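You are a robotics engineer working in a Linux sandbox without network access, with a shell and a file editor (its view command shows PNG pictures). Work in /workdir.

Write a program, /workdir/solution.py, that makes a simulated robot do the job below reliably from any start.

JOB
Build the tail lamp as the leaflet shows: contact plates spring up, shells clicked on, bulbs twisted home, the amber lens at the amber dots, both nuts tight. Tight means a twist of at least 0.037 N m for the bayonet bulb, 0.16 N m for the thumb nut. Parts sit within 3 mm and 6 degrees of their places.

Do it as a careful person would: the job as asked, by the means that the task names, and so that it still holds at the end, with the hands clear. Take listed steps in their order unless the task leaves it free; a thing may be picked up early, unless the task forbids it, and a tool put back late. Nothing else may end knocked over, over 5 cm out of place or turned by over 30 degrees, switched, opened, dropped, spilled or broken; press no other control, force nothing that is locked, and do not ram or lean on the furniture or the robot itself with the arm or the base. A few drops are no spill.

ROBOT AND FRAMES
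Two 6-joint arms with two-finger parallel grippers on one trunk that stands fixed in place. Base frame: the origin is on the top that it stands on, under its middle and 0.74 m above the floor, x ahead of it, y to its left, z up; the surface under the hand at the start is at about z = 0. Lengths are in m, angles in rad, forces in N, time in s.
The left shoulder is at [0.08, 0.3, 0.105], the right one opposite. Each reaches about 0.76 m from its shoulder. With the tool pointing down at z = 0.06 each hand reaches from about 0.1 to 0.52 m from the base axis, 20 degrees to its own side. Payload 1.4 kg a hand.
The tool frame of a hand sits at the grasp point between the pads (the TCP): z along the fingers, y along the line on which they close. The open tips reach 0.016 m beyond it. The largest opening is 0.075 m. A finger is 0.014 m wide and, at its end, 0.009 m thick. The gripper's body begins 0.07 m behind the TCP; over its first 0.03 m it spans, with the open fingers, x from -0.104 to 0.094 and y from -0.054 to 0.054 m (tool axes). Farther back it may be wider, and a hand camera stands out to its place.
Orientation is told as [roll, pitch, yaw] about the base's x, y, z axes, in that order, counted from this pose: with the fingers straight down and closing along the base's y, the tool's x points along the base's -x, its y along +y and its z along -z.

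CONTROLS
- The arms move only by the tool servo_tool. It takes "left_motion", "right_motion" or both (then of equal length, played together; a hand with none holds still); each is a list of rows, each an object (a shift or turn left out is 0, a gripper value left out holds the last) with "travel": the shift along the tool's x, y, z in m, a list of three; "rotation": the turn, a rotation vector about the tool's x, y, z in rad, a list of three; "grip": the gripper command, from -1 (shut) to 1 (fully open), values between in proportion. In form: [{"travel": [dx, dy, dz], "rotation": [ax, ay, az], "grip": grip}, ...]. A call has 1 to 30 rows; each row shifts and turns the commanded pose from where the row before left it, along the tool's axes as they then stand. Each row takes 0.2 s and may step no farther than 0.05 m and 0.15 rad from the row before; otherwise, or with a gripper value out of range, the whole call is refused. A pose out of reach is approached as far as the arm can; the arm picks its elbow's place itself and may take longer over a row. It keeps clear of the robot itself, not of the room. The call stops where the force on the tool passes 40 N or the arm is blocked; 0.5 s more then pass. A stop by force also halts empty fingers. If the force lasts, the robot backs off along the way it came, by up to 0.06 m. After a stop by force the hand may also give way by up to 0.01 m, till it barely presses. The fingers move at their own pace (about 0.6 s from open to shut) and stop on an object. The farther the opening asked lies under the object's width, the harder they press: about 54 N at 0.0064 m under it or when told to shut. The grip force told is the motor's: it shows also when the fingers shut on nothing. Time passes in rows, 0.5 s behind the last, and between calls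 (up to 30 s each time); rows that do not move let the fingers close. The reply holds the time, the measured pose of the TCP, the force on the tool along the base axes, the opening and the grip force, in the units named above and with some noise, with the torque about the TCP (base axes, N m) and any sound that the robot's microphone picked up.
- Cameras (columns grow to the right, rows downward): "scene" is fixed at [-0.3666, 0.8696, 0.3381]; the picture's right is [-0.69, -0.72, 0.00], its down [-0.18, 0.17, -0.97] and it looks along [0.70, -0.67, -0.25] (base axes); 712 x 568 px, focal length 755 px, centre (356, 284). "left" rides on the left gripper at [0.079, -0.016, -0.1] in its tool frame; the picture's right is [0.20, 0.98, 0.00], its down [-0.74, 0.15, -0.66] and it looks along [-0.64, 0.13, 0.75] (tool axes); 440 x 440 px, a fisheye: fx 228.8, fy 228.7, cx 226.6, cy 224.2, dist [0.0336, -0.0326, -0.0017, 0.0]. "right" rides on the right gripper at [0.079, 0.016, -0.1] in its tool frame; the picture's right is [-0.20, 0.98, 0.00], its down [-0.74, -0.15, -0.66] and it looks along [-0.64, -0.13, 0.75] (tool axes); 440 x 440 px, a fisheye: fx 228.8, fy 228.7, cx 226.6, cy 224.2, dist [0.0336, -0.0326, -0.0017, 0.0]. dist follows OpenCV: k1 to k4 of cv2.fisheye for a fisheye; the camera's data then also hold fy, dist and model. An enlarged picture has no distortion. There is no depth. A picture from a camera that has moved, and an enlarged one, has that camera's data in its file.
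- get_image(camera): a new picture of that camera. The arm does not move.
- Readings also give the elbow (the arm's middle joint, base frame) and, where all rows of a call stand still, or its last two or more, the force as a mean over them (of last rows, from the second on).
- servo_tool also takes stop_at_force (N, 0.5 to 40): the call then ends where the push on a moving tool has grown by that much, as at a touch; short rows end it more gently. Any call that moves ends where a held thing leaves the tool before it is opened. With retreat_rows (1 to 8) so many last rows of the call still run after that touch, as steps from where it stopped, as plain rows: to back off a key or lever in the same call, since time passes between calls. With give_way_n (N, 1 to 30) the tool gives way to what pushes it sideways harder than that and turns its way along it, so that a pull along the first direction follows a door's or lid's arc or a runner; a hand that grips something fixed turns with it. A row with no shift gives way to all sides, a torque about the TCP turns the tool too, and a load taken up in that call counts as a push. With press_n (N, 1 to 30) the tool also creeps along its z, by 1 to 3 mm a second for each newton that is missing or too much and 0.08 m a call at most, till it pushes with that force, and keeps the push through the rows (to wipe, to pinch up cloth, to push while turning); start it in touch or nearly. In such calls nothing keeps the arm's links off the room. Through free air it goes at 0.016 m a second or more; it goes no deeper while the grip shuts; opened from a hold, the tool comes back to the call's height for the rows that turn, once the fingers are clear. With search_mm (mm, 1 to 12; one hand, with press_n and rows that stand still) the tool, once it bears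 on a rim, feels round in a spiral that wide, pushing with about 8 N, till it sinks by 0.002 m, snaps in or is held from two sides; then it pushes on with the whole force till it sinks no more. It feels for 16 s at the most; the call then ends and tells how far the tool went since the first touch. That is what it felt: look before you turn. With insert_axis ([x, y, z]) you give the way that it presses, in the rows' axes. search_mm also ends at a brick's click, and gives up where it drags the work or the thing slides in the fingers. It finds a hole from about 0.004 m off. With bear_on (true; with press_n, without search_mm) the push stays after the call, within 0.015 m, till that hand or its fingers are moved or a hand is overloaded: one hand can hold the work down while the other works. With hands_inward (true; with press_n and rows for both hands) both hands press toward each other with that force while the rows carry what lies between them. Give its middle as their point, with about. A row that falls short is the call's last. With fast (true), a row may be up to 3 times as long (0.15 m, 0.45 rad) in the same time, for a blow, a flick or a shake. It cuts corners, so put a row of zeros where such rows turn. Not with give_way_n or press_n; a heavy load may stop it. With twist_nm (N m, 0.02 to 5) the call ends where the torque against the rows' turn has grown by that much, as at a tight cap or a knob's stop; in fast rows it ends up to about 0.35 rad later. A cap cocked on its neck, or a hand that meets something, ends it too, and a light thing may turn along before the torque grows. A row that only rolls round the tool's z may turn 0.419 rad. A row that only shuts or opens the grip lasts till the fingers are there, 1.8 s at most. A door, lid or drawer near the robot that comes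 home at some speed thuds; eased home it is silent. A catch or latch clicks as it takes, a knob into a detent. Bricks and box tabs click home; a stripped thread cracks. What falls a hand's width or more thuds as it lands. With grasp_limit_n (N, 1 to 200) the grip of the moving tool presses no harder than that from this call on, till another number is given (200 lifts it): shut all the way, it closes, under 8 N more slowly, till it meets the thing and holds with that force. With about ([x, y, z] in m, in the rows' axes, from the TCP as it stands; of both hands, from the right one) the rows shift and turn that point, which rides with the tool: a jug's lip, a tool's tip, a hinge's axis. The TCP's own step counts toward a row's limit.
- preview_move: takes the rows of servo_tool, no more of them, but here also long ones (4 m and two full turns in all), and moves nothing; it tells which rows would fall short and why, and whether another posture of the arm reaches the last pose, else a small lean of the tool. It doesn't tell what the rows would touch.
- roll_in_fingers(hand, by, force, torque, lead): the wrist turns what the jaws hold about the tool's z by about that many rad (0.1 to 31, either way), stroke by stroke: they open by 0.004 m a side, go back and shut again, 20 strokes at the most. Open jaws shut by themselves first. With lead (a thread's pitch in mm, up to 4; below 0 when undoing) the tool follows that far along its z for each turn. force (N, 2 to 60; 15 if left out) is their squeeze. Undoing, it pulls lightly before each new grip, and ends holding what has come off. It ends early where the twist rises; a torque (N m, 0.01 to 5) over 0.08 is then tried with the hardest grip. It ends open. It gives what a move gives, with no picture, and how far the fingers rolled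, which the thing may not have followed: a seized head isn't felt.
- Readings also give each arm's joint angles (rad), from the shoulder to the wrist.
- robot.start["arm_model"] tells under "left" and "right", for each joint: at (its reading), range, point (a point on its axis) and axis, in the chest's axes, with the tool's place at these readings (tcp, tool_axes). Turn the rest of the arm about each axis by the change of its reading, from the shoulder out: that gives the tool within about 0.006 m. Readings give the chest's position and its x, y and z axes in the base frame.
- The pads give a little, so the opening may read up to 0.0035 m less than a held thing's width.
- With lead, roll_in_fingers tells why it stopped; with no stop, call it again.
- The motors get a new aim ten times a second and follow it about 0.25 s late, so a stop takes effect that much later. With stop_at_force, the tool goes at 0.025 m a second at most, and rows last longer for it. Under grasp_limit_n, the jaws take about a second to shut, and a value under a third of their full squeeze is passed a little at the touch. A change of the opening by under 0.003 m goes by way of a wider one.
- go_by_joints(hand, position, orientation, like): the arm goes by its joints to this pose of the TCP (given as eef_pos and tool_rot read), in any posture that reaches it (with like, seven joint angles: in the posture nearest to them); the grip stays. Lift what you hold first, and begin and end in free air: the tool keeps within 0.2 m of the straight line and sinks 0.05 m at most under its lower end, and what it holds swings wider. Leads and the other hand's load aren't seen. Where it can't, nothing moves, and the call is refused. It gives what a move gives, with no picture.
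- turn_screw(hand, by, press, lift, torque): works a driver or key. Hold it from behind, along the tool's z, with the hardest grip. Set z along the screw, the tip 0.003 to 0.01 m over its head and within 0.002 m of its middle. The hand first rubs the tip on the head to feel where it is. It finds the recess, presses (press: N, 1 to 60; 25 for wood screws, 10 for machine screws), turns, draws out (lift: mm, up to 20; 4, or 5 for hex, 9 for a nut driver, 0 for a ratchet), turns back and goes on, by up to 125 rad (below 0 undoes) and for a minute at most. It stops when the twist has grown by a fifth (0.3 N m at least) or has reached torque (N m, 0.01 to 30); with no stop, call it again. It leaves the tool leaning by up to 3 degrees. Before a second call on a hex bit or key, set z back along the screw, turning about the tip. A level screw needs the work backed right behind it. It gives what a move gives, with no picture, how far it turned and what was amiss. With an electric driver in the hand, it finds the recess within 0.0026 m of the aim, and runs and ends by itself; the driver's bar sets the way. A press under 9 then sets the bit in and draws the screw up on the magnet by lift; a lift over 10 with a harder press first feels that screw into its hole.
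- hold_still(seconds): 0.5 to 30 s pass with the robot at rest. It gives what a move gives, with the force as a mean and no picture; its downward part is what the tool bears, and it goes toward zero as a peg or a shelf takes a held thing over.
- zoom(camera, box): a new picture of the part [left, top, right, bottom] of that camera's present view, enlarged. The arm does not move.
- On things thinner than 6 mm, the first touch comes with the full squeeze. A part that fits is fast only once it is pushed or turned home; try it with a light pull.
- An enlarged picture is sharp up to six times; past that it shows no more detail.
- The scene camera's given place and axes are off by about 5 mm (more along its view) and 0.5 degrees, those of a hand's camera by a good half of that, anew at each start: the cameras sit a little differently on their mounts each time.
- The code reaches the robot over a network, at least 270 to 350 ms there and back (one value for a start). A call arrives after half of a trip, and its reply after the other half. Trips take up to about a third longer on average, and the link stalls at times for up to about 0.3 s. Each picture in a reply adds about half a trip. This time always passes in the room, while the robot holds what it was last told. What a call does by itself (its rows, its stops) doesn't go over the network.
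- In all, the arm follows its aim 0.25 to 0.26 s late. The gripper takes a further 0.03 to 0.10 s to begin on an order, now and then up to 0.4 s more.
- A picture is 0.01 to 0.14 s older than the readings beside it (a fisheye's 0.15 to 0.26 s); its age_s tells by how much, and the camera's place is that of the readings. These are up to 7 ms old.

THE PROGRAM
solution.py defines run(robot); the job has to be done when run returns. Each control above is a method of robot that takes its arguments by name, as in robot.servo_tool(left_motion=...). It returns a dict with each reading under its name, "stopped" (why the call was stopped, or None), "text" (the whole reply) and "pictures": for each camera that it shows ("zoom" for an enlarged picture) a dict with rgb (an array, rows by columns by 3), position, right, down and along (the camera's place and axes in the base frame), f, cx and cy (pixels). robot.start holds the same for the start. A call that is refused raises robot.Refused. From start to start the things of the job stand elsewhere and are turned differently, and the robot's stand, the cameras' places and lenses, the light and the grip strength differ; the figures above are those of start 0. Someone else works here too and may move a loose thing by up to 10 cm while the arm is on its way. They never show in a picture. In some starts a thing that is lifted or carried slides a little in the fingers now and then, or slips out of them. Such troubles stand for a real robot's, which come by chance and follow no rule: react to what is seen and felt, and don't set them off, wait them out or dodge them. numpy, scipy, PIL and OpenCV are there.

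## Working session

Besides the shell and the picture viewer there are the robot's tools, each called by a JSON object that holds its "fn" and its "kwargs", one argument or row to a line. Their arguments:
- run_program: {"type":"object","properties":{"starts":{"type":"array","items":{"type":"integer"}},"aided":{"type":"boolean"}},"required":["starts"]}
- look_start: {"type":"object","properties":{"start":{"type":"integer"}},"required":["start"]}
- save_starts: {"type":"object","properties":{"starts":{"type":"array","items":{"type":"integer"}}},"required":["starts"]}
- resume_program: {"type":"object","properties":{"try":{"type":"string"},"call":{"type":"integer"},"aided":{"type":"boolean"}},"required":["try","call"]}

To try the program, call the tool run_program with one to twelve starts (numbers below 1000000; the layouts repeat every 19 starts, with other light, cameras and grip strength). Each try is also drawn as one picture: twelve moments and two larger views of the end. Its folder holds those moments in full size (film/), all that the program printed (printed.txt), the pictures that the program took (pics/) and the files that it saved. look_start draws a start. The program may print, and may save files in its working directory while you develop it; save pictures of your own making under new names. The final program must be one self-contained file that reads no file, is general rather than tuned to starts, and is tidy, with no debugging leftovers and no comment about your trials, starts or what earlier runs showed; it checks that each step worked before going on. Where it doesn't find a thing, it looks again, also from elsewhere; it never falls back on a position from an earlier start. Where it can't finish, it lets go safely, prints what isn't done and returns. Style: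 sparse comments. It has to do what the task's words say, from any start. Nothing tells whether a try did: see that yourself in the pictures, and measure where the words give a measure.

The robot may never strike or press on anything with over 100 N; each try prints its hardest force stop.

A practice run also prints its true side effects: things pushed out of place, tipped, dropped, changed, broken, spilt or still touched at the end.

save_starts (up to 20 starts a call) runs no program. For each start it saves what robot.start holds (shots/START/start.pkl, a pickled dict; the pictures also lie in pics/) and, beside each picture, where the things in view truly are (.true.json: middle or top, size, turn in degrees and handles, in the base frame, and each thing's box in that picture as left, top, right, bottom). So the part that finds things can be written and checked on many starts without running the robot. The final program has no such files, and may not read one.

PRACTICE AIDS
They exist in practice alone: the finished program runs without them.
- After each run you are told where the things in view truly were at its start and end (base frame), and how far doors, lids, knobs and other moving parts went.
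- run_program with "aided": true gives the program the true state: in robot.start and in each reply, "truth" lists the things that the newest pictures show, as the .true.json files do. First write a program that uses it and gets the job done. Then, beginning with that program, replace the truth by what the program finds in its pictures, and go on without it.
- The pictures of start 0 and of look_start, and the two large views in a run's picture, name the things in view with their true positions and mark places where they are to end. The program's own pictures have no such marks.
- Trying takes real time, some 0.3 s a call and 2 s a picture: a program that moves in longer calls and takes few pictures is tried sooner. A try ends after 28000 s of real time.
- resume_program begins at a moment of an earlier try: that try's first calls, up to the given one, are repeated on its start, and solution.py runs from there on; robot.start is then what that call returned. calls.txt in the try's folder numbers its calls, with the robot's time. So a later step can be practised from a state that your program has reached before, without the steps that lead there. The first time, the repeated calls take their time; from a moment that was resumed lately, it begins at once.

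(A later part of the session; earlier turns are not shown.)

```bash
cd /workdir; cat src/m_fit.py src/k_examine.py
```

```text
# ---------------------------------------------------------------- fitting a part into the lamp

class Fitter:
    """Sets the part in a hand into its place at y along the lamp."""
    SEARCHES = (3, 4, 5)

    def __init__(self, move, y):
        self.move, self.arm, self.cell, self.y = move, move.arm, move.arm.cell, y
        self.thing, self.kind, self.fitting = self.arm.held, self.arm.held.kind, self.arm.held.kind.fitting
        self.spin = Pose(self.cell.belief.lamp().R.T @ move.goal.R)

    def place(self, height, state=None):
        return self.cell.belief.lamp(state) @ Pose(p=[0, self.y * MM, height])

    def tool(self, height, turn=0.0):
        """The tool's pose with the part's foot at a height over its place, turned clockwise."""
        return self.place(height) @ self.spin @ Pose(rot(-EZ * turn)) @ self.arm.grasp.inv

    @property
    def held(self):
        return self.arm.tool @ self.arm.grasp

    @property
    def height(self):
        return self.held.p[2]

    def heard(self, sound):
        return self.cell.sounds[-1:] == [sound]

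    def close_view(self, view):
        return self.arm.zoom(self.held(np.vstack(self.thing.model.solids())), 9 * MM)

    def look(self):
        """Measures the lamp and the held part."""
        view = self.arm.look()
        self.arm.sight_lamp(view)
        if not sight_held(self.arm, self.close_view(view), known=True):
            raise Failed(f"the {self.kind.name} is not to be seen in the hand")

    def approach(self, aside=0.0):
        arm, halts = self.arm, self.fitting.halts
        arm.travel(above(arm, self.tool(halts[0] - 0.01).shifted(-EX * aside), halts[0]))
        self.look()
        if halts[0] > self.fitting.rim + 0.025:
            arm.line(above(arm, self.tool(halts[0] - 4 * MM), 0))
        for height in halts[1:]:
            arm.line(self.tool(height), step=3 * MM)
            self.look()

    def line_up(self):
        """To just over the rim, straight up first if the part is below it."""
        arm, over = self.arm, self.tool(self.fitting.rim + 7 * MM)
        risen = Pose(over.R, flat(arm.tool.p) + EZ * over.p[2])
        arm.line(*[risen] * int(arm.tool.p[2] < over.p[2] - 4 * MM), over, step=4 * MM)
        self.look()
        arm.settle(self.tool(self.fitting.rim + 2.5 * MM))
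        self.cell.sounds.clear()
        self.thing.turned = 0.0

    def press(self):
        self.arm.press(self.fitting.push, self.fitting.rim - self.fitting.bears + 4 * MM)

    def enter(self, radius):
        """Presses the part down and feels round if it is stuck; tells whether it is in."""
        self.press()
        if self.height > self.fitting.inside:
            self.arm.seek(8, radius)
            sight_held(self.arm)
            return self.height < self.fitting.inside + 0.5 * MM
        return True

    def fasten(self):
        return True

    def sits_well(self):
        """Looks at a part that has been let go; only one that is plainly seen amiss is not believed to be in."""
        self.arm.sight_lamp()
        if not sight_thing(self.arm, self.thing, 5 * MM, askew=True):
            return True
        error = self.thing.pose.p - self.place(self.fitting.rest).p
        return norm(error[:2]) < 3.5 * MM and error[2] < 4.5 * MM and angle(self.thing.pose.z, EZ) < 4 * DEG

    def give_up(self):
        raise Failed(f"the {self.kind.name} does not go into its place")

    def run(self, partly_in):
        if not partly_in:
            self.approach()
        for radius in self.SEARCHES:
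            if not partly_in:
                self.line_up()
            if self.enter(radius):
                break
            partly_in = False
        else:
            self.give_up()
        fast = False
        with contextlib.suppress(Failed):
            fast = self.fasten()
        self.thing.pose = Pose(self.held.R, self.place(self.height).p)
        let_go(self.arm, self.thing)
        if fast and self.sits_well():
            self.thing.seat, self.thing.pose = self.y, self.place(self.fitting.rest) @ self.spin
        else:
            self.thing.setbacks += 1


class ShellFitter(Fitter):
    """A shell is on once it has clicked."""
    SEARCHES = (4, 6, 6, 6)

    def enter(self, radius):
        self.press()
        if not self.heard("snap"):
            self.arm.seek(self.fitting.push, radius)
        if not self.heard("snap") and self.height < self.fitting.inside:
            self.arm.press(22)
        return self.heard("snap")

    def sits_well(self):
        return self.heard("snap")


class BezelFitter(Fitter):
    """The bezel fits closely round the lenses and tips in the fingers where it catches, so it is pressed lightly
    and swayed. Once it is well down it is not lifted again, for it would take the lenses along."""
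    SEARCHES = (4, 5, 6, 4, 7)

    def close_view(self, view):
        return view

    def approach(self, aside=0.09):
        super().approach(aside)

    def ends(self):
        return np.sort(self.held(np.outer(STUDS, EY) * MM)[:, 2])

    def enter(self, radius):
        arm, stalls = self.arm, 0
        for _ in range(10):
            before = self.ends()[1]
            arm.press(self.fitting.push, 6 * MM, radius * MM * (stalls > 0))
            with contextlib.suppress(Failed):
                self.look()
            low, high = self.ends()
            stalls = stalls + 1 if before - high < 5 * MM else 0
            if high < self.fitting.inside or stalls and self.fasten():
                break
            if (high - low > 0.018 or stalls > 2) and not self.thing.partly_in(self.place(0)):
                return False
            arm.line(arm.tool.shifted(flat(self.place(0).p - self.held.p)), free=False)
        return True

    def fasten(self):
        return self.ends()[1] < STUD.height - 4 * MM

    def give_up(self):
        """A lens that sits askew keeps the bezel off, so the lenses are set anew."""
        for thing in self.cell.things:
            if thing.model is LENS:
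                thing.seat = None
        super().give_up()


class TwistFitter(Fitter):
    """Turns a part home once it is in. Its mark is what it goes on, at a height, with the kind of part round that."""
    MARK = None

    def close_view(self, view):
        arm, (mark, height, kind) = self.arm, self.MARK
        view = arm.zoom(np.vstack([self.held(np.vstack(self.thing.model.solids())),
                                   self.place(height)(np.vstack(mark.solids()))]), 5 * MM)
        under = min((thing for thing in self.cell.things if thing.kind is kind and thing.seat is not None),
                    key=lambda thing: abs(thing.seat - self.y), default=None)
        arm.calibrate(arm.unblocked(view, under), mark, lambda state: self.place(height, state), 20)
        return view

    def turn(self, level, start, end, sink=0.0, **options):
        """Turns the hand about the part, sinking on the way; tells at which angle a twist stopped it, if one did."""
        angles = np.linspace(start, end, int(abs(end - start) / 0.135) + 2)
        tools = [self.tool(height, turn) for height, turn in zip(np.linspace(level, level - sink, len(angles)), angles)]
        if self.arm.trace(tools[1:], **options):
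            return angles[np.argmax([np.trace(tool.R @ self.arm.tool.R.T) for tool in tools])]
        return None

    def foot(self, turned):
        """The height to which the part has sunk when it has been turned so far."""
        return max(self.fitting.bears - self.kind.twist.pitch * turned / (2 * np.pi), self.fitting.rest)

    def fasten(self):
        """Turns stroke by stroke till a fresh grip meets the twist at once, then on till the fingers slip."""
        arm, thing, twist, width = self.arm, self.thing, self.kind.twist, self.move.grasp.width
        reach, extra = min(self.move.stroke, twist.least + 50 * DEG), self.height - self.foot(thing.turned)
        for stroke in range(int(twist.most / reach) + 4):
            level, push = self.foot(thing.turned), {} if stroke else arm.pushing(self.fitting.push)
            stop = self.turn(level + extra, 0, reach, level - self.foot(thing.turned + reach) + 0.5 * MM,
                             free=False, twist_nm=twist.torque, **push)
            if stop is not None and stop < 30 * DEG and thing.turned > twist.least:
                self.turn(self.height, stop, stop + 15 * DEG, free=False)
                return True
            end = reach if stop is None else stop
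            thing.turned += end
            if stroke == 0:
                extra = np.clip(self.height - self.foot(thing.turned), -2 * MM, 1.5 * MM)
            arm.grasp = self.move.hold.inv
            self.turn(self.foot(thing.turned) + extra, end, 0, grip=width + 9 * MM)
            arm.grip(0, grasp_limit_n=self.kind.squeeze)
            if not holds(arm, width):
                break
        return False

    def sits_well(self):
        return True


class BulbFitter(TwistFitter):
    MARK = SHELL, SOCKET.fitting.rest, SOCKET

    def fasten(self):
        """Clicks the shell back on if the twist has freed it."""
        tight = super().fasten()
        for force in (10, 20):
            if self.heard("pop"):
                self.arm.relax()
                self.arm.press(force)
        return tight and not self.heard("pop")


class NutFitter(TwistFitter):
    MARK = STUD, 0.0, FRAME
    SEARCHES = (0, 0, 4, 0, 5)

    def enter(self, radius):
        """A nut is on its stud if it cannot be drawn aside."""
        arm = self.arm
        self.press()
        if radius:
            arm.seek(8, radius)
            sight_held(arm)
        start = arm.tool
        arm.line(start.shifted(self.place(0).R[:, 1] * np.sign(self.y) * 0.012 + EZ * 0.5 * MM), step=4 * MM, free=False)
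        caught = norm(flat(arm.tool.p - start.p)) < 7 * MM
        if caught:
            arm.line(start, free=False)
        return caught


FITTERS = {SHELL: ShellFitter, BULB: BulbFitter, BEZEL: BezelFitter, NUT: NutFitter}
# ---------------------------------------------------------------- recognising a part from close by

def plate_guesses(view, dark, place):
    """The poses that put three of a contact plate's rivets on copper spots and explain its black disc best."""
    size = view.scale(place) * MM
    inside = cv2.morphologyEx(np.uint8(dark & (view.hidden == 0)), cv2.MORPH_OPEN, disc(1.5 * size))
    inside = cv2.erode(cv2.dilate(inside, disc(9 * size)), disc(11 * size))
    warmth = (view.smooth[..., 0] - view.smooth[..., 2]) * inside
    copper = cv2.GaussianBlur(warmth, (0, 0), 1.2 * size) - cv2.GaussianBlur(warmth, (0, 0), 2.6 * size)
    spots = np.argwhere((copper == cv2.dilate(copper, disc(6 * size))) & (copper > 0.5))[:, ::-1]
    spots = spots[norm(spots - view.pixels(place)) < 18 * size]
    spots = spots[np.argsort(-copper[spots[:, 1], spots[:, 0]])[:6]]
    if len(spots) < 3:
        return []
    frame = turn_onto(EZ, place - view.pose.p)
    rays = view.rays(spots) @ frame
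    seen = np.array(list(itertools.combinations(rays[:, :2] / rays[:, 2:], 3)))
    triples = np.array(list(itertools.permutations(PLATE.rivets * MM + EZ, 3)))
    affine = np.linalg.solve(triples[:, None], seen).reshape(-1, 3, 2)
    _, stretch, axes = np.linalg.svd(affine[:, :2].transpose(0, 2, 1))
    distance = 1 / stretch[:, :1]
    slant = axes[:, 1] * np.sqrt(1 - (stretch[:, 1:] * distance) ** 2 + 1e-9)
    xy = np.concatenate([np.dstack([affine[:, :2] * distance[..., None], k * slant]) for k in (-1, 1)])
    R = frame @ np.dstack([xy[:, 0], xy[:, 1], np.cross(xy[:, 0], xy[:, 1])])
    face = view.pose.p + np.tile(np.c_[affine[:, 2] * distance, distance], (2, 1)) @ frame.T
    up = R[..., 2] @ frame[:, 2] < 0
    poses = Pose(R, face - R[..., 2] * 4 * MM * up[:, None])

    def seen_at(image, points, origins):
        return sample(np.float32(image), view.pixels(points * MM @ R.transpose(0, 2, 1) + origins[:, None])).mean(1)
    score = (2 * seen_at(np.clip(copper / copper.max() * 2, -1, 1), PLATE.rivets, face) + seen_at(dark, spokes(24) * 12, face)
             - seen_at(dark, spokes(24) * 16, poses.p + R[..., 2] * 2 * MM) - (np.abs(face[:, 2] - 0.012) > 0.03))
    guesses = []
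    for i in np.argsort(-score)[:80]:
        if len(guesses) < 14 and all(norm(poses[i].minus(other)[3:]) > 10 * DEG for other in guesses):
            guesses.append(poses[i])
    return guesses + [Pose(turn_onto(pose.z, EZ) @ pose.R, pose.p) for pose in guesses if pose.z[2] > 0.8][:3]


def round_guesses(view, kind, place, floors):
    """The poses in which a turned part may stand or lie, at some heights, where a blob of its colour is seen."""
    lying = [spin.R @ rot(EY * kind.lying * DEG) for spin in turns(24)]
    poses = [resting(kind.model, R).shifted(EZ * floor) for R in [np.eye(3), rot(EX * np.pi)] + lying for floor in floors]
    coloured = EZ * 9 * MM if kind is LIGHT else kind.model.middle
    return [pose.shifted(flat(view.on_plane(view.pixels(place), pose(coloured)[2]) - pose(coloured))) for pose in poses]


def merit(fit):
    return fit.count * (1.5 - 0.5 / max(fit.share, 0.01)) * (1.25 if fit.pose.z[2] > 0.7 else 1)


def recognise(view, table, blob, floors):
    """The kind and the fit that explain a close view of a blob best."""
    size = view.scale(blob.place) * MM
    if blob.shade == CONTACT.shade:
        guesses = plate_guesses(view, shades(view, table)["dark"], blob.place)
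        for _ in range(2):
            fits = [(CONTACT, fit_edges([view], PLATE, pose, spread(8 * MM, 10 * DEG), 1.5 * size)) for pose in guesses]
            guesses = [fit.pose for _, fit in sorted(fits, key=lambda pair: -merit(pair[1]))[:6]]
    else:
        guesses = [(kind, pose) for kind in KINDS if kind.shade == blob.shade
                   for pose in round_guesses(view, kind, blob.place, floors)]
        scores = [slide_edges(view, kind.model, pose, 9 * size, 0.6 * size)[1] + (pose.z[2] > 0.9) for kind, pose in guesses]
        fits = []
        for kind, pose in [guesses[i] for i in np.argsort(scores)[::-1][:6]]:
            sway = 1 * DEG + 6 * DEG * EZ * (abs(pose.z[2]) < 0.9)
            fits.append((kind, locate(view, kind.model, pose, spread([0.01, 0.01, 0.004], sway), 0.01, 0.012)))
    return max(fits, key=lambda pair: merit(pair[1]), default=(None, Fit(None, 0.0, 0, None)))


def sight_thing(arm, thing, across, least=0.42, askew=False):
    """Looks closely at a thing that lies where it is believed, give or take across, and corrects its pose."""
    view = arm.unblocked(arm.look() if thing.kind is FRAME else arm.zoom(thing.points, across + 4 * MM), thing)
    doubt = arm.belief.doubt(arm.belief.slopes(arm.hand, view.q, lambda x: thing.pose))
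    tilt = (0.5 if thing.pose.z[2] > 0.999 and not askew else 3) * DEG
    spin = (0.5 if isinstance(thing.model, Round) and thing.upright else 6) * DEG
    doubt += np.diag([across, across, max((3 if askew else 1.5) * MM, across / 6), tilt, tilt, spin]) ** 2
    fit = locate(view, thing.model, thing.pose, np.linalg.inv(doubt), across, 2 * np.sqrt(doubt[2, 2]))
    if fit.share > least:
        thing.pose = fit.pose
    return fit.share > least


def sight_held(arm, view=None, known=False):
    """Measures how the held thing sits in the fingers, between which it may have slid or swung."""
    thing = arm.held
    thing.pose = arm.tool @ arm.grasp
    view = arm.unblocked(view or (arm.look() if thing.kind is FRAME else arm.zoom(thing.points, 9 * MM)), thing)
    tool = arm.belief.tool(arm.hand, view.q)
    axes = np.kron(np.eye(2), tool.R)

    def prior(slide, swing):
        return axes @ spread([slide, 0.7 * MM, slide], [1 * DEG, swing, 1 * DEG]) @ axes.T
    best = locate(view, thing.model, tool @ arm.grasp, prior((1 if known else 2.5) * MM, 1.5 * DEG), 4 * MM, 4 * MM)
    if best.share < 0.6 or thing.kind is FRAME:
        pinch = Pose(p=EZ * 9 * MM)
        for swing in np.radians([0, -5, 5, -10, 10, -18, 18] + [-28, 28, -40, 40] * (thing.kind is not FRAME)):
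            pose = tool @ pinch @ Pose(rot(EY * swing)) @ pinch.inv @ arm.grasp
            fit = locate(view, thing.model, pose, prior(5 * MM, 4 * DEG), 10 * MM, 5 * MM * (swing == 0))
            if fit.count > 1.1 * best.count and fit.share > best.share:
                best = fit
    if best.share > 0.35:
        arm.grasp, thing.pose = tool.inv @ best.pose, best.pose
    return best.share > 0.35


def unclaimed_blobs(cell, arm, view, thing):
    """Blobs of a thing's colour near where it was that are no other thing's, the nearest first."""
    def claimed(blob):
        gap = min(norm(flat(blob.place - thing.middle)), 0.03)
        return any(norm(flat(blob.place - other.middle)) < gap for other in cell.things
                   if other.kind.shade == blob.shade and other is not thing)
    found = [blob for blob in blobs(view, shades(view, arm.table)) if blob.shade == thing.kind.shade
             and norm(blob.place - thing.middle) < 0.14 and plausible(cell, blob.shade, blob.place) and not claimed(blob)]
    return sorted(found, key=lambda blob: norm(blob.place - thing.middle))


def examine(cell, thing):
    """Looks at a thing, from several sides if need be, till its kind and pose are sure; forgets it if they are not."""
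    used, thing.sure = [], False
    for _ in range(3 if thing.votes > 0.4 else 1):
        arm, tool = cell.viewpoint(thing.middle, 0.08, used)
        cell.engage(arm)
        used.append(tool(arm.belief.mounts[arm.hand].p))
        with contextlib.suppress(Failed):
            arm.travel(tool, OPENING)
        if thing.kind is FRAME:
            thing.sure = sight_thing(arm, thing, 0.03, 0.55)
        else:
            for blob in unclaimed_blobs(cell, arm, arm.unblocked(arm.look(), thing), thing)[:2]:
                view = arm.zoom(blob.place[None], np.hypot(thing.model.radius, thing.model.height / 2) + 0.012)
                on_lamp = (np.abs(cell.belief.lamp().inv(blob.place)[:2]) < (0.065, 0.18)).all()
                kind, fit = recognise(arm.unblocked(view, thing), arm.table, blob, (0.004, 0.017, 0.032) if on_lamp else (0,))
                if fit.share > 0.5:
                    thing.kind, thing.pose, thing.sure = kind, fit.pose, True
                    break
        if thing.sure:
            if angle(thing.pose.z, EZ) < 6 * DEG:
                thing.pose.R = turn_onto(thing.pose.z, EZ) @ thing.pose.R
            thing.votes = 1.0
            return
    cell.things.remove(thing)
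```

```bash
cd /workdir; cat src/j_survey.py dev/rec.py; cat lg.sh ev.sh dev/off.py
```

```text
# ---------------------------------------------------------------- surveying the table

TINT = np.array([[1 / 3, 1 / 3, 1 / 3], [-1, 0, 1], [-0.5, 1, -0.5]])
COARSE = GROUND[::2, ::2]

# The least and greatest width (mm) of a blob of each shade, and the height of its middle.
BLOBS = dict(amber=(35, 80, 30), red=(35, 80, 30), white=(35, 80, 30), slate=(22, 52, 20), brass=(7, 32, 9), dark=(13, 36, 5))
Blob = namedtuple("Blob", "shade place width")

# Swing and posture (degrees) of the left arm from which its camera looks down on the table.
NEAR, MID, FAR = (-10, 99, 96, 0, 0), (-8, 82, 96, 15, 100), (12, 68, 96, -14, -105)
INNER = [(0, *MID), (-30, *MID), (-60, *MID), (-45, *FAR), (-15, *FAR), (-55, *NEAR), (-5, *NEAR)]
OUTER = [(15, *FAR), (45, *FAR), (75, *FAR), (85, *MID), (55, *MID), (25, *MID), (45, *NEAR)]


def disc(size):
    return cv2.getStructuringElement(cv2.MORPH_ELLIPSE, (int(size) | 1,) * 2)


def table_colour(views):
    ground = COARSE[::2, ::2].reshape(-1, 3)
    ground = ground[(np.abs(ground[:, 0] - 0.3) < 0.2) & (np.abs(ground[:, 1]) < 0.45)]
    colours = []
    for view in views:
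        u = view.pixels(ground)
        colours.append(sample(view.log, u[view.shows(u) & (norm(ground - view.pose.p) < 0.45)]))
    return np.median(np.vstack(colours) @ TINT.T, 0)


def shades(view, table):
    """Masks of the colours that tell things apart, by lightness, blueness and greenness beyond the table's."""
    tints = np.float32(view.log @ TINT.T - table)
    light, blue, green = cv2.split(tints)
    _, soft_blue, soft_green = cv2.split(cv2.GaussianBlur(tints, (0, 0), 1.2))
    amber = (blue < -1.1) & (green > 0)
    return dict(amber=amber, red=green < -0.3, brass=(green > 0.09) & (blue < -0.22) & ~amber,
                white=(soft_blue > 0.12) & (soft_blue < 0.29) & (light > -0.25),
                slate=(blue > 0.27) & (blue < 0.6) & (green < 0) & (light > -1),
                dark=(light < -0.75) & (blue > -0.35), jig=blue > 0.6,
                grey=(soft_blue > 0.07) & (soft_blue < 0.3) & (light > -0.9) & (light < 0.1),
                wood=(soft_blue < -0.2) & (np.abs(soft_green) < 0.09),
                table=(soft_blue > -0.15) & (soft_blue < 0.09) & (np.abs(soft_green) < 0.05) & (light > -0.75))


def blobs(view, masks):
    found = []
    for shade, (least, most, z) in BLOBS.items():
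        mask = cv2.morphologyEx(np.uint8(masks[shade] & (view.hidden == 0)), cv2.MORPH_CLOSE, disc(5 if shade == "dark" else 3))
        _, _, boxes, centres = cv2.connectedComponentsWithStats(cv2.morphologyEx(mask, cv2.MORPH_OPEN, disc(3)))
        for (x, y, w, h, area), centre in zip(boxes[1:], centres[1:]):
            place = view.on_plane(centre, z * MM)
            size = 1 / view.scale(place) / MM
            width = 2 * np.sqrt(area / np.pi) * size
            if least < width < most and max(w, h) * size < 1.4 * most and norm(place - view.pose.p) < 0.5:
                found.append(Blob(shade, place, width))
    return found


def from_above(view, images, z):
    """Images of a view laid on the coarse ground grid at a height; zero where the view does not show it."""
    u = view.pixels(COARSE + EZ * z)
    shown = view.shows(u) & (norm(COARSE - view.pose.p) < 0.55)
    return np.array([sample(np.float32(image), u) * shown for image in images])


def best_rectangle(evidence, half):
    """Where a rectangle holds most evidence and its surroundings least: a score and its pose."""
    along = steps(np.hypot(*half) + 0.015, 2 * Room.CELL)
    grid, tries = np.dstack(np.meshgrid(along, along)), []
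    for yaw in np.arange(-90, 90, 4) * DEG:
        outside = (np.abs(grid @ rot(EZ * yaw)[:2, :2]) - half).max(-1)
        kernel = np.float32(np.where(outside < 0, 1, -1.0 * (outside < 0.015)))
        score = cv2.filter2D(np.float32(evidence), -1, kernel, borderType=cv2.BORDER_CONSTANT) / (outside < 0).sum()
        tries.append((score.max(), Pose(rot(EZ * yaw), COARSE.reshape(-1, 3)[score.argmax()])))
    return max(tries, key=lambda t: t[0])


def visit(cell, arm, stations):
    """Pictures from those stations that lie within the span of the work."""
    side, views = np.sign(arm.link.base[1]), []
    low, high = cell.span()
    for station in stations:
        q = np.radians(station) * [side, 1, 1, 1, side, side]
        _, tip, points, axes = arm.link.chain(q)
        ends = np.array([tip, points[4] + 0.06 * axes[4]])[:, 1]
        if station in INNER or (ends.min() - 0.06 > low and ends.max() < high):
            if not views and arm.tool.p[2] < 0.11:
                arm.travel(cell.belief.tool(arm.hand, q), OPENING)
            else:
                arm.follow(np.linspace(arm.q, q, 30), OPENING)
            views.append((arm, arm.look()))
    return views


def find_lamp(cell, views):
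    """Finds the blue jig, calibrates both arms on it and tells its ends apart by the amber dots."""
    belief = cell.belief
    maps = []
    for arm, view in views:
        masks = shades(view, arm.table)
        maps.append(from_above(arm.unblocked(view), [np.where(masks["jig"], 1, np.where(masks["dark"], 0.3, -1))], 8 * MM)[0])
    bluest = np.argsort([-(evidence > 0.5).sum() for evidence in maps])[:4]
    _, pose, first = max(((*best_rectangle(maps[i], (0.052, 0.165)), views[i][1]) for i in bluest), key=lambda t: t[0])
    belief.x[:3] = *pose.p[:2], unrot(pose.R)[2]

    def worth(arm, view):
        return len(in_picture(arm.unblocked(view), LAMP, belief.lamp())[0]) / norm(view.pose.p - belief.lamp().p)
    sighted = []
    for arm, view in sorted(views, key=lambda pair: -worth(*pair) - 1e4 * (pair[1] is first)):
        belief.forget(arm.hand, np.ones(6))
        if worth(arm, view) > 300 and arm.sight_lamp(view, 50):
            sighted.append((arm, view))
    for hand in HANDS:
        belief.forget(hand, np.ones(6))
    if len(sighted) < 2:
        raise Failed("the lamp's back is not to be seen")
    dots = np.array([[(x, k * 108, 16) for x in (-18, 18)] for k in (1, -1)]) * MM
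    warmth = []
    for arm, view in sighted:
        view = arm.unblocked(view)
        u = view.pixels(belief.lamp()(dots))
        warmth.append(np.where(view.shows(u), sample(view.log, u) @ TINT[1], np.nan))
    belief.x[2] += np.pi * np.argmin(np.nanmedian(np.array(warmth).transpose(1, 0, 2).reshape(2, -1), 1))


def map_ground(cell, bare, wood):
    """Boards are low; anything wide is taken to be as high as a carton and to rise behind, as the leaflet does."""
    bare, wood = (cv2.resize(np.uint8(mask), Room.SHAPE[::-1], interpolation=cv2.INTER_NEAREST) for mask in (bare, wood))
    _, labels, boxes, _ = cv2.connectedComponentsWithStats(cv2.morphologyEx(bare, cv2.MORPH_OPEN, disc(5)), connectivity=4)
    cell.bare = labels == 1 + np.argmax(boxes[1:, 4])
    taken = ~cell.bare & ~Room.under(cell.belief.lamp()(block((-60, -175, 0), (60, 175, 0)))) & (GROUND[..., 0] > 0.13)
    wide = cv2.morphologyEx(np.uint8(taken), cv2.MORPH_OPEN, disc(0.095 / Room.CELL))
    for _ in range(7):
        wide = cv2.dilate(wide, np.ones((3, 3))) & taken
    cell.fixtures = np.float32(np.where(wide, 0.135 + Room.CELL * np.cumsum(wide, 1), 0.01 * wood))


def likely_kind(shade, width):
    return THUMB if shade == "brass" and width > 19.5 else next(kind for kind in KINDS if kind.shade == shade)


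def plausible(cell, shade, place):
    """Whether a blob may be a loose part rather than a bit of the robot, the lamp or the surroundings."""
    x, y, _ = np.abs(cell.belief.lamp().inv(place))
    low, high = cell.span()
    on_lamp = x < 0.036 and y < 0.146 and (shade == "dark" or min(abs(y - 0.108), y, abs(y - 0.066)) < 0.012 and x < 0.024)
    on_robot = any(Room.under(corners)[Room.index(place)] for corners in cell.robot_parts)
    return not (on_lamp or on_robot) and place[0] > 0.02 and low < place[1] < high and cell.fixtures[Room.index(place)] < 0.1


def note_blobs(cell, found, seen):
    """Adds a thing for each cluster of blobs that no bigger thing accounts for."""
    clusters = []
    for blob in found:
        near = [c for c in clusters if c[0].shade == blob.shade and norm(np.median([b.place for b in c], 0) - blob.place) < 0.024]
        (near[0] if near else clusters.append([]) or clusters[-1]).append(blob)
    for cluster in sorted(clusters, key=lambda c: (list(BLOBS).index(c[0].shade), -len(c))):
        shade, place = cluster[0].shade, flat(np.median([blob.place for blob in cluster], 0))
        row, column = Room.index(place)
        votes = len(cluster) / (seen[row // 2, column // 2] + 1)
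        covered = any(np.min(norm(flat(thing.points - place))) < 0.012 or norm(flat(thing.middle - place)) < 0.03
                      if thing.kind is not FRAME else (np.abs(thing.pose.inv(place))[:2] < (0.045, 0.15)).all()
                      for thing in cell.things)
        if votes > 0.2 and not covered and plausible(cell, shade, place):
            cell.things.append(Thing(likely_kind(shade, np.median([blob.width for blob in cluster])), Pose(p=place), votes))


def note_bezel(cell, views, evidence):
    low, high = cell.span()
    evidence = evidence * (cell.fixtures[::2, ::2] < 0.05) * (COARSE[..., 0] > 0.1) * (COARSE[..., 1] > low) * (COARSE[..., 1] < high)
    for _ in range(3):
        _, pose = best_rectangle(evidence, (0.029, 0.138))
        evidence[Room.under(pose(block((-40, -150, 0), (40, 150, 0))))[::2, ::2]] = 0
        pose = pose.shifted(EZ * 0.014)
        shown = sorted(views, key=lambda view: -len(in_picture(view, BEZEL, pose)[0]) / norm(view.pose.p - pose.p))
        for view in shown[:3]:
            fit = locate(view, BEZEL, pose, spread([0.02, 0.02, 0.008], [2 * DEG, 2 * DEG, 6 * DEG]), 0.035, 0.01, 6 * DEG)
            if fit.share > 0.55 and fit.count > 100:
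                cell.things.append(Thing(FRAME, fit.pose, 1.0))
                return


def survey(cell, first=False):
    """Looks over the whole table with both hands, maps it and notes every loose thing anew."""
    views = []
    for stations in (INNER, OUTER):
        for arm in cell.arms:
            if not first:
                cell.engage(arm)
            views += visit(cell, arm, stations)
        if first and stations is INNER:
            for arm in cell.arms:
                arm.table = table_colour([arm.unblocked(view) for owner, view in views if owner is arm])
            find_lamp(cell, views)
    cell.things = [thing for thing in cell.things if thing.seat is not None]
    sums, found, clear = 0, [], []
    for arm, view in views:
        masks = shades(view, arm.table)
        clear.append(arm.unblocked(view))
        found += blobs(clear[-1], masks)
        sums += np.vstack([from_above(clear[-1], [masks["table"], masks["wood"], masks["grey"] | True], 0),
                           from_above(clear[-1], [masks["grey"] - 0.5 * masks["table"]], 0.017)])
    table, wood, seen, grey = sums
    if first:
        map_ground(cell, table > 0.35 * seen, wood > 0.5 * seen)
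    if not any(thing.kind is FRAME for thing in cell.things):
        note_bezel(cell, clear, grey / np.maximum(seen, 2))
    note_blobs(cell, found, seen)


# ---- development recorder
import pickle, time, os
from PIL import Image
np.set_printoptions(linewidth=200,suppress=True,precision=1)
LOG=open('log.txt','w');N=[0];CPU=[0];SC=np.array([MM]*3+[DEG]*3)
def P(*a): print(N[0],*a,file=LOG,flush=True)
_call=Cell.call
def _c(self,name,**k):
    CPU[0]=time.process_time()
    try: r=_call(self,name,**k)
    except Failed as e: P('REFUSED',name,e);raise
    N[0]+=1
    if name not in('get_image','zoom'):
        h=k.get('hand') or ('left' if 'left_motion' in k else 'right');a=self.arms[HANDS.index(h)]
        extra=[l for l in r['text'].split('\n') if l and not l.startswith(('left_','right_','t:','chest','left joint','right joint'))]
        opt={x:y for x,y in k.items() if not x.endswith('motion') and x not in('hand','insert_axis')};extra=[l for l in extra if not l.startswith(('stopped','stops so far'))]
        a.torque=np.array(r.get(h+'_ft_torque',[0,0,0]))
        if name=='go_by_joints': P('  sync',h[0],a.tool.p*1000,r['stopped'] or '',extra or '')
        elif name!='preview_move': P(' ',h[0],len(k.get(h+'_motion',[])),'t%.0f'%r['t'],a.tool.p*1000,'F',np.round(r[h+'_wrist_force']).astype(int),'Tz%.2f'%a.torque[2],'w%.1f'%(a.opening*1000),opt or '',r['stopped'] or '',extra or '')
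    elif 'heard' in r['text']: P('  pic',[l for l in r['text'].split('\n') if 'heard' in l])
    return r
Cell.call=_c
def _draw(v,model,pose,text):
    k=440/v.size.max();im=cv2.resize((255*(v.rgb/255)**.7*(1-.3*v.hidden[...,None])).astype('uint8'),None,fx=k,fy=k)
    for u in in_picture(v,model,pose)[1]: cv2.circle(im,tuple(np.round(((u+.5)*k-.5)*16).astype(int).tolist()),8,(255,0,255),-1,cv2.LINE_AA,4)
    cv2.putText(im,text,(3,14),0,.45,(255,255,0),1,cv2.LINE_AA);return im
_locate=locate
def locate(view,model,pose,prior,across,deep=0.,turn=0.):
    f=_locate(view,model,pose,prior,across,deep,turn);name={id(SHELL):'shell',id(LENS):'lens',id(BULB):'bulb',id(NUT):'nut',id(STUD):'stud'}.get(id(model),type(model).__name__)
    P('   fit',name,'%.2f'%f.share,f.count,f.pose.p*1000,'d',f.pose.minus(pose)/SC)
    os.makedirs('fit',exist_ok=True);Image.fromarray(_draw(view,model,f.pose,'%d %s %.2f'%(N[0],name,f.share))).save('fit/%03d_%s.jpg'%(N[0],name),quality=88)
    pickle.dump((view.pose.R,view.pose.p,f.pose.R,f.pose.p,pose.R,pose.p,np.packbits(view.hidden),prior,across,deep),open('fit/%03d_%s.pkl'%(N[0],name),'wb'))
    return f
NAMED={'bulb contact plate':CONTACT,'socket shell':SOCKET,'bayonet bulb':LIGHT,'amber lens':AMBER,'red lens':RED,'white lens':WHITE,'bezel':FRAME,'thumb nut':THUMB}
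def checkpoint(cell,name):
    b=cell.belief;T=lambda p:p and (p.R,p.p)
    d=dict(n=N[0],x=b.x,P=b.P,start=cell.start0,things=[(t.kind.name,T(t.pose),t.seat,t.sure,t.votes,t.tried) for t in cell.things],fix=cell.fixtures,bare=cell.bare,
           arms=[(T(a.aim),T(a.read),a.q,a.opening,a.held and cell.things.index(a.held),T(a.grasp),a.table,a.parked) for a in cell.arms])
    pickle.dump(d,open('ck_%s.pkl'%name,'wb'));P('== checkpoint',name,'cpu %.0f'%CPU[0])
def restore(robot,path):
    d=pickle.load(open('/workdir/runs/'+path,'rb'))
    class R: start=d['start']
    cell=Cell(R);cell.robot=robot;cell.start0=d['start'];cell.belief.x,cell.belief.P=d['x'],d['P'];N[0]=d['n'];cell.fixtures,cell.bare=d['fix'],d['bare'];K={k.name:k for k in KINDS}
    for n,p,*s in d['things']: t=Thing(K[n],Pose(*p));t.seat,t.sure,t.votes,t.tried=s;cell.things.append(t)
    for a,(aim,read,q,o,h,g,a.table,a.parked) in zip(cell.arms,d['arms']):
        a.aim,a.read,a.q,a.opening=Pose(*aim),Pose(*read),q,o;a.held=None if h is None else cell.things[h];a.grasp=g and Pose(*g)
    return cell
def wrap(owner,name,before=None,after=None):
    d=owner if isinstance(owner,dict) else None;f=d[name] if d else getattr(owner,name)
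    def g(*a,**k):
        if before: before(*a,**k)
        try: r=f(*a,**k)
        except Failed as e:
            if not hasattr(e,'told'): e.told=1;P('FAILED in',name,e)
            raise
        if after: after(r,*a,**k)
        return r
    if d: d[name]=g
    else: setattr(owner,name,g)
TRUE={}
def _truth(r,cell,*a,**k):
    tr=r.get('truth') or []
    if isinstance(tr,dict): tr=tr['things']
    if a[0] in('get_image','zoom'):
        TRUE['all']=tr
        for t in tr:
            if 'back' in t['name']: TRUE['back']=np.array(t['centre'])*[1,1,0]
wrap(Cell,'call',after=_truth)
def T(f,tag,new=False):
    arm=f.arm
    if new and TRUE.get('all'): arm.cell.call('get_image',camera=arm.hand)
    s=TRUE.get('back',arm.cell.belief.lamp().p)+[0,f.y*MM,0];pose=arm.tool@arm.grasp;est=arm.belief.lamp().inv(pose.p)-[0,f.y*MM,0]
    tr=[(*np.round((np.array(t['centre'])-s)*1000).astype(int).tolist()[:2],round(t['foot_top_z'][0]*1000),t['yaw'],t['tilt']) for t in TRUE.get('all',[]) if norm((np.array(t['centre'])-s)[:2])<.025 and NAMED.get(t['name']) is f.kind]
    P('>>',tag,f.kind.name.replace(' ','_'),f.y,arm.hand[0],'est',est*1000,'tilt %.0f'%(angle(pose.z,EZ)/DEG),'true',*(tr[0] if tr else ''),*([(int(round((t['centre'][0]-s[0])*1000)),int(round((t['centre'][1]-s[1])*1000)),round(t['foot_top_z'][0]*1000),t['tilt']) for t in TRUE.get('all',[]) if 'lens' in t['name']] if f.kind is FRAME else []))
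def _turn(r,f,h,a,b,*x,**k):
    arm=f.arm
    if b>a:
        P('>> stroke %.0f'%(b/DEG),'stop',None if r is None else round(r/DEG),'Tz %.2f'%arm.torque[2],'off',(arm.tool(arm.grasp.p)-f.place(h).p)*1000)
        f.n=getattr(f,'n',0)+1
        if r is not None or f.n%4==1: T(f,'turned',True)
G=globals()
wrap(Cell,'__init__',after=lambda r,c,robot:setattr(c,'start0',{k:v for k,v in robot.start.items() if k!='truth'}))
wrap(Fitter,'look',after=lambda r,f:T(f,'look'));wrap(TwistFitter,'turn',after=_turn);wrap(Fitter,'sits_well',after=lambda r,f:P('>> sits',r,f.thing.pose.minus(f.place(f.fitting.rest)@f.spin)/SC))
for _c_ in (Fitter,ShellFitter,BezelFitter,NutFitter): wrap(_c_,'enter',after=lambda r,f,*a:T(f,'entered' if r else 'STUCK',True))
wrap(Fitter,'press',after=lambda r,f:T(f,'pressed',True));wrap(TwistFitter,'fasten',after=lambda r,f:P('>> tight',r))
wrap(Fitter,'run',after=lambda r,f,*a:(T(f,'LEFT',True),checkpoint(f.cell,'%s%d'%(f.kind.name.split()[-1],f.y))))
wrap(G,'take',lambda c,t,m,*a:P('## take',t.kind.name,t.middle*1000,'tilt %.0f'%(angle(t.pose.z,EZ)/DEG),m.arm.hand,'cost %.1f lean %.0f'%(m.cost,angle(m.hold.z,-EZ)/DEG),'final %d'%(m.stroke/DEG) if m.final else ('to',m.goal.p*1000,int(angle(m.goal.z,EZ)/DEG))))
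wrap(G,'examine',lambda c,t:P('## examine',t.kind.name,t.middle*1000,'%.2f'%t.votes));wrap(G,'recognise',after=lambda r,*a:P('   recognised',r[0] and r[0].name,'%.2f'%r[1].share,r[0] and (r[1].pose.p*1000,int(angle(r[1].pose.z,EZ)/DEG))))
wrap(G,'survey',lambda *a,**k:P('## survey'),lambda r,c,**k:(P([(t.kind.name.split()[-1],round(float(t.votes),2),*np.int32(t.middle/MM)[:2].tolist()) for t in c.things]),checkpoint(c,'survey')))
for _n in('advance','put_down'): wrap(G,_n)
wrap(Arm,'travel')
wrap(G,'recover',lambda *a:P('## recover'))
wrap(Arm,'settle',after=lambda r,a,g,*x,**k:P('   settled',a.tool.minus(g)/SC,'lead',a.lead/SC))
def which(robot):
    if not os.path.exists('/tmp/cams.pkl'): return -1
    return int(np.argmin(norm(pickle.load(open('/tmp/cams.pkl','rb'))-robot.start['pictures']['scene']['position'])))
class Budget(Exception): pass
CAP=[1200]
def _cap(cell,kind):
    if N[0]>CAP[0]: P('STOPPED budget',kind.name);raise Budget
wrap(G,'work_on',_cap)
_run=run
def run(robot):
    global ST
    ST=which(robot);P('start',ST)
    try: _run(robot)
    except Budget: print('budget')
    P('cpu %.0f'%CPU[0])
def begin(robot):
    global ST
    cell=Cell(robot);ST=which(robot);P('start',ST)
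    for arm in cell.arms: arm.sight_fingers(arm.view(robot.start["pictures"][arm.hand]))
    survey(cell,first=True);return cell
#!/bin/sh
# lg.sh RUN FROM TO
awk -v a=${2:-0} -v b=${3:-99999} '$1>=a && $1<=b' runs/$1/log.txt | sed -e "s/, 'insert_axis.*]}/}/" -e "s/np.float[0-9]*//g; s/array//g; s/[(),']//g" -e 's/  */ /g' -e 's/\.0 / /g; s/\[ /[/g; s/servo //; s/\. / /g; s/\[stops so far.*//' | cut -c1-${W:-170}
#!/bin/sh
# ev.sh RUN FROM TO : events only
W=${W:-170} ./lg.sh $1 $2 $3 | grep -E '>>|##|FAILED|STOPPED|recognised|heard|Error' | grep -vE "${X:->> look|>> LEFT}" | sed -e 's/toolx \[[^]]*\]//'
# offline: cell from a checkpoint with a kinematic robot
exec(open('/workdir/dev/dv.py').read())
import os
os.makedirs('/tmp/off',exist_ok=True);os.chdir('/tmp/off')
_r=open('/workdir/dev/rec.py').read();N=[0];SC=np.array([MM]*3+[DEG]*3)
exec(_r[_r.index('def restore'):_r.index('def wrap')])
class Kin:
    class Refused(Exception): pass
    def __init__(s): s.trail=[];s.t=0
    def servo_tool(s,**k):
        h='left' if 'left_motion' in k else 'right';a=s.cell.arms[HANDS.index(h)];p=s.pose.setdefault(h,a.aim);w=a.opening
        for row in k[h+'_motion']:
            p=p@Pose(rot(row['rotation']),row['travel']);s.trail.append((h,a.link.joints(p.R,p.p)))
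            if 'grip' in row: w=(row['grip']+1)/2*.075
        s.pose[h]=p
        return {'t':0,'stopped':None,'text':'',h+'_eef_pos':p.p,h+'_tool_rot':Rotation.from_matrix(p.R@TOOL_DOWN).as_euler('xyz'),h+'_grip_width':w,h+'_joint angles':[0]*7,h+'_wrist_force':[0]*3,h+'_ft_torque':[0]*3}
def ck(path):
    r=Kin();c=restore(r,path);r.cell=c;r.pose={};return c
def put_at(cell,run,n,hand):
    v=pic(run,n);a=cell.arms[HANDS.index(hand)];a.is_at(v.told@cell.belief.mounts[hand].inv);a.aim=a.read;v.q,v.hand,v.opening=a.q,hand,a.opening;v.pose=cell.belief.camera(hand,a.q);return a,v
def show_trail(c,a,without=None):
    room=c.room(without)
    for h,q in c.robot.trail:
        pts=c.belief.tool(h,q)(a.body());i=room.gaps(pts).argmin();print(np.round(np.degrees(q)),'tcp',np.round(c.belief.tool(h,q).p*1000),'gap %.0f'%(room.gaps(pts).min()*1000),np.round(pts[i]*1000),'wr %.0f'%(room.wrist_gaps(a.link,q)*1000))
def show_room(cell,out='/tmp/a.png',without=None,pts=None,box=(0,.75,-.8,.8)):
    room=cell.room(without);h=np.zeros(Room.SHAPE)
    for k in range(len(room.field)): h[room.field[k]<=0]=k+1
    im=cv2.applyColorMap(np.uint8(np.sqrt(h/30)*255),cv2.COLORMAP_VIRIDIS)[...,::-1].copy();im[cell.bare&(h==0)]=(200,200,200)
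    if pts is not None: im[Room.index(np.array(pts))]=(255,0,0)
    (x0,y0),(x1,y1)=np.int32(Room.cells(np.array([[box[0],box[2]],[box[1],box[3]]])));im=im[y0:y1,x0:x1].transpose(1,0,2)[::-1,::-1]
    Image.fromarray(cv2.resize(im,None,fx=2,fy=2,interpolation=cv2.INTER_NEAREST)).save(out)
NAMED={'bulb contact plate':CONTACT,'socket shell':SOCKET,'bayonet bulb':LIGHT,'amber lens':AMBER,'red lens':RED,'white lens':WHITE,'bezel':FRAME,'thumb nut':THUMB}
def start(st): return pickle.load(open(f'/workdir/shots/{st}/start.pkl','rb'))
def truth(st):
    seen={}
    for f in glob.glob(f'/workdir/shots/{st}/**/*.true.json',recursive=True):
        d=json.load(open(f))
        for t in (d['things'] if isinstance(d,dict) else d): seen[(t['name'],*t.get('centre',t.get('top',())))]=t
    return list(seen.values())
```

```bash
cd /workdir; W=200 ./lg.sh 029_start43 44 66; echo ......; W=200 ./ev.sh 029_start43 270 420
```

```text
44 l 21 t108 [171 410.7 136.6] F [3 2 2] Tz-0.08 w75.2 
46 r 22 t114 [417.1 -307.9 180.1] F [-4 3 -2] Tz0.04 w74.9 
47 fit Bezel 0.84 255 [473.6 -150 13.5] d [-0.4 -0 -0.5 0 -0 1.2]
47 [bezel 1 473 -150 lens 0.7 460 317 lens 0.67 587 414 lens 0.83 273 414 shell 0.92 368 375 shell 0.92 329 308 shell 0.5 462 466 nut 0.93 253 7 bulb 0.91 207 -56 nut 0.8 401 -177 bulb 0.8 68 -59 bulb
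47 == checkpoint survey cpu 11
47 ## examine contact plate [239.6 286 3 ] 0.73
48 r 18 t123 [225.6 -374.5 128.7] F [4 -1 2] Tz-0.04 w74.9 
49 l 12 t127 [256.8 284.5 80 ] F [3 0 2] Tz0.05 w75.2 
51 recognised contact plate 0.82 [238.3 287.1 11 ] 146
51 ## take contact plate [239.8 286.5 7.9] tilt 147 left cost 15.7 lean 115 to [240.6 179.1 25.2] 60
52 l 11 t150 [244.3 285 52.4] F [-1 0 2] Tz0.03 w48.9 
53 fit Plate 0.93 167 [237.3 287.9 11.7] d [-1 0.8 1.2 0.5 -0.5 0.3]
54 l 5 t153 [239.7 288.6 42.2] F [2 -7 20] Tz-0.83 w48.7 
55 fit Plate 0.88 159 [235.1 288.6 10.9] d [-2.1 0.7 -0.8 -0.2 0.2 0.3]
56 l 7 t156 [240.2 289.2 42.1] F [2 -3 13] Tz-0.37 w49 stopped in row 7 left hand: the force on the tool passed its limit at 44 N the readings are from after the stop; the commanded pose is now the me
57 sync l [240.5 291.1 43.3] 
57 FAILED in take the left hand did not get where it was sent
57 ## recover
58 l 1 t159 [240.4 291.6 44.6] F [0 0 0] Tz-0.02 w63.3 
59 l 3 t160 [244.2 291 46.4] F [1 -1 -4] Tz0.00 w63.3 
59 ## examine contact plate [236.7 288 8.3] 1.00
60 l 11 t164 [253.1 286.2 85.1] F [4 -1 2] Tz-0.02 w75 
62 recognised contact plate 0.82 [238.5 287.9 10.9] 146
62 ## take contact plate [240 287.3 7.9] tilt 147 left cost 20.1 lean 144 to [243 181.6 10.4] 146
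63 l 9 t196 [240.4 288.9 48.4] F [-1 0 2] Tz0.09 w49 
64 fit Plate 0.82 137 [238 288 11.] d [-0.5 0.2 0.6 1.6 0.5 1 ]
65 l 5 t199 [239.3 287.1 30.9] F [-1 1 2] Tz-0.03 w49 
66 fit Plate 0.80 134 [237.8 287.3 11.3] d [-0.2 -0.7 0.3 1.5 0.7 0.3]
......
270 >> pressed socket_shell 66 l est [0.2 -0.1 22.7] tilt 0 true 2 0 23 14 0
273 >> entered socket_shell 66 l est [-1.2 -0 16.1] tilt 0 true 0 0 16 14 0
276 ## examine bulb [207.9 -56.5 18.3] 0.91
280 recognised bulb 0.85 [207.3 -52.2 0.9] 0
280 ## take bulb [207.3 -52.2 18.3] tilt 0 left cost 1.3 lean 0 final 195
291 FAILED in take the fingers missed the bulb
291 ## recover
293 ## examine bulb [209.9 -58.3 18.8] 1.00
297 recognised bulb 0.79 [208.4 -52.6 0.4] 0
297 ## take bulb [208.4 -52.6 18.3] tilt 0 left cost 1.3 lean 0 final 195
321 >> pressed bulb 66 l est [-0.4 1 41.5] tilt 0 true 1 0 41 -158 4
325 >> entered bulb 66 l est [0.6 2.5 38.6] tilt 7 true 0 0 36 -157 0
327 >> stroke 120 stop None Tz 0.00 off [-6.6 1.8 -0.7]
328 >> turned bulb 66 l est [-6.6 1.7 37.9] tilt 1 true 0 0 34 112 0
332 >> stroke 120 stop 0 Tz 0.12 off [-0.3 -0.3 -0.5]
333 >> turned bulb 66 l est [-0.3 -0.3 35.5] tilt 1 true 0 0 35 116 0
334 >> stroke 15 stop None Tz 0.18 off [0.4 0.1 -0.1]
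334 >> tight True
337 ## examine bulb [68.9 -59.5 18.3] 0.80
341 recognised bulb 0.87 [68.4 -55.5 1.9] 0
341 ## take bulb [68.4 -55.5 18.3] tilt 0 right cost 6.5 lean 30 to [159 -15 -0.] 0
357 ## examine bulb [157.2 -13.9 19.4] 1.00
360 recognised bulb 0.77 [160 -10.4 1.5] 0
360 ## take bulb [160 -10.4 18.3] tilt 0 left cost 1.1 lean 0 final 195
382 >> pressed bulb 0 l est [11.4 -17.7 34.4] tilt 3 true 13 -17 33 146 34
383 >> entered bulb 0 l est [11.4 -17.7 34.4] tilt 3 true 13 -17 33 146 34
385 >> stroke 120 stop None Tz 0.04 off [-0.7 -11 -3.1]
386 >> turned bulb 0 l est [-0.7 -11 31.2] tilt 2 true 1 -15 35 41 58
387 l 23 t942 [356.2 96.6 66.8] F [6 -3 1] Tz-0.03 w28.1 [heard: pop]
390 FAILED in turn the left hand did not get where it was sent
393 ## take bulb [356.4 98.4 50.7] tilt 0 left cost 1.1 lean 0 final 195
397 FAILED in take the bulb is not where it was
397 ## recover
399 ## examine bulb [357 87 54.7] 1.00
402 recognised bulb 0.37 [352.5 64.2 1.4] 0
406 recognised bulb 0.38 [345 64.7 34.7] 0
410 recognised thumb nut 0.39 [353.3 71.6 32.3] 0
410 ## examine bulb [178.6 -191.7 18.3] 0.71
416 recognised bulb 0.89 [177.6 -197 0.2] 1
416 ## take bulb [177.6 -197 18.3] tilt 0 right cost 5.3 lean 0 to [162 -96 0.] 0
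```

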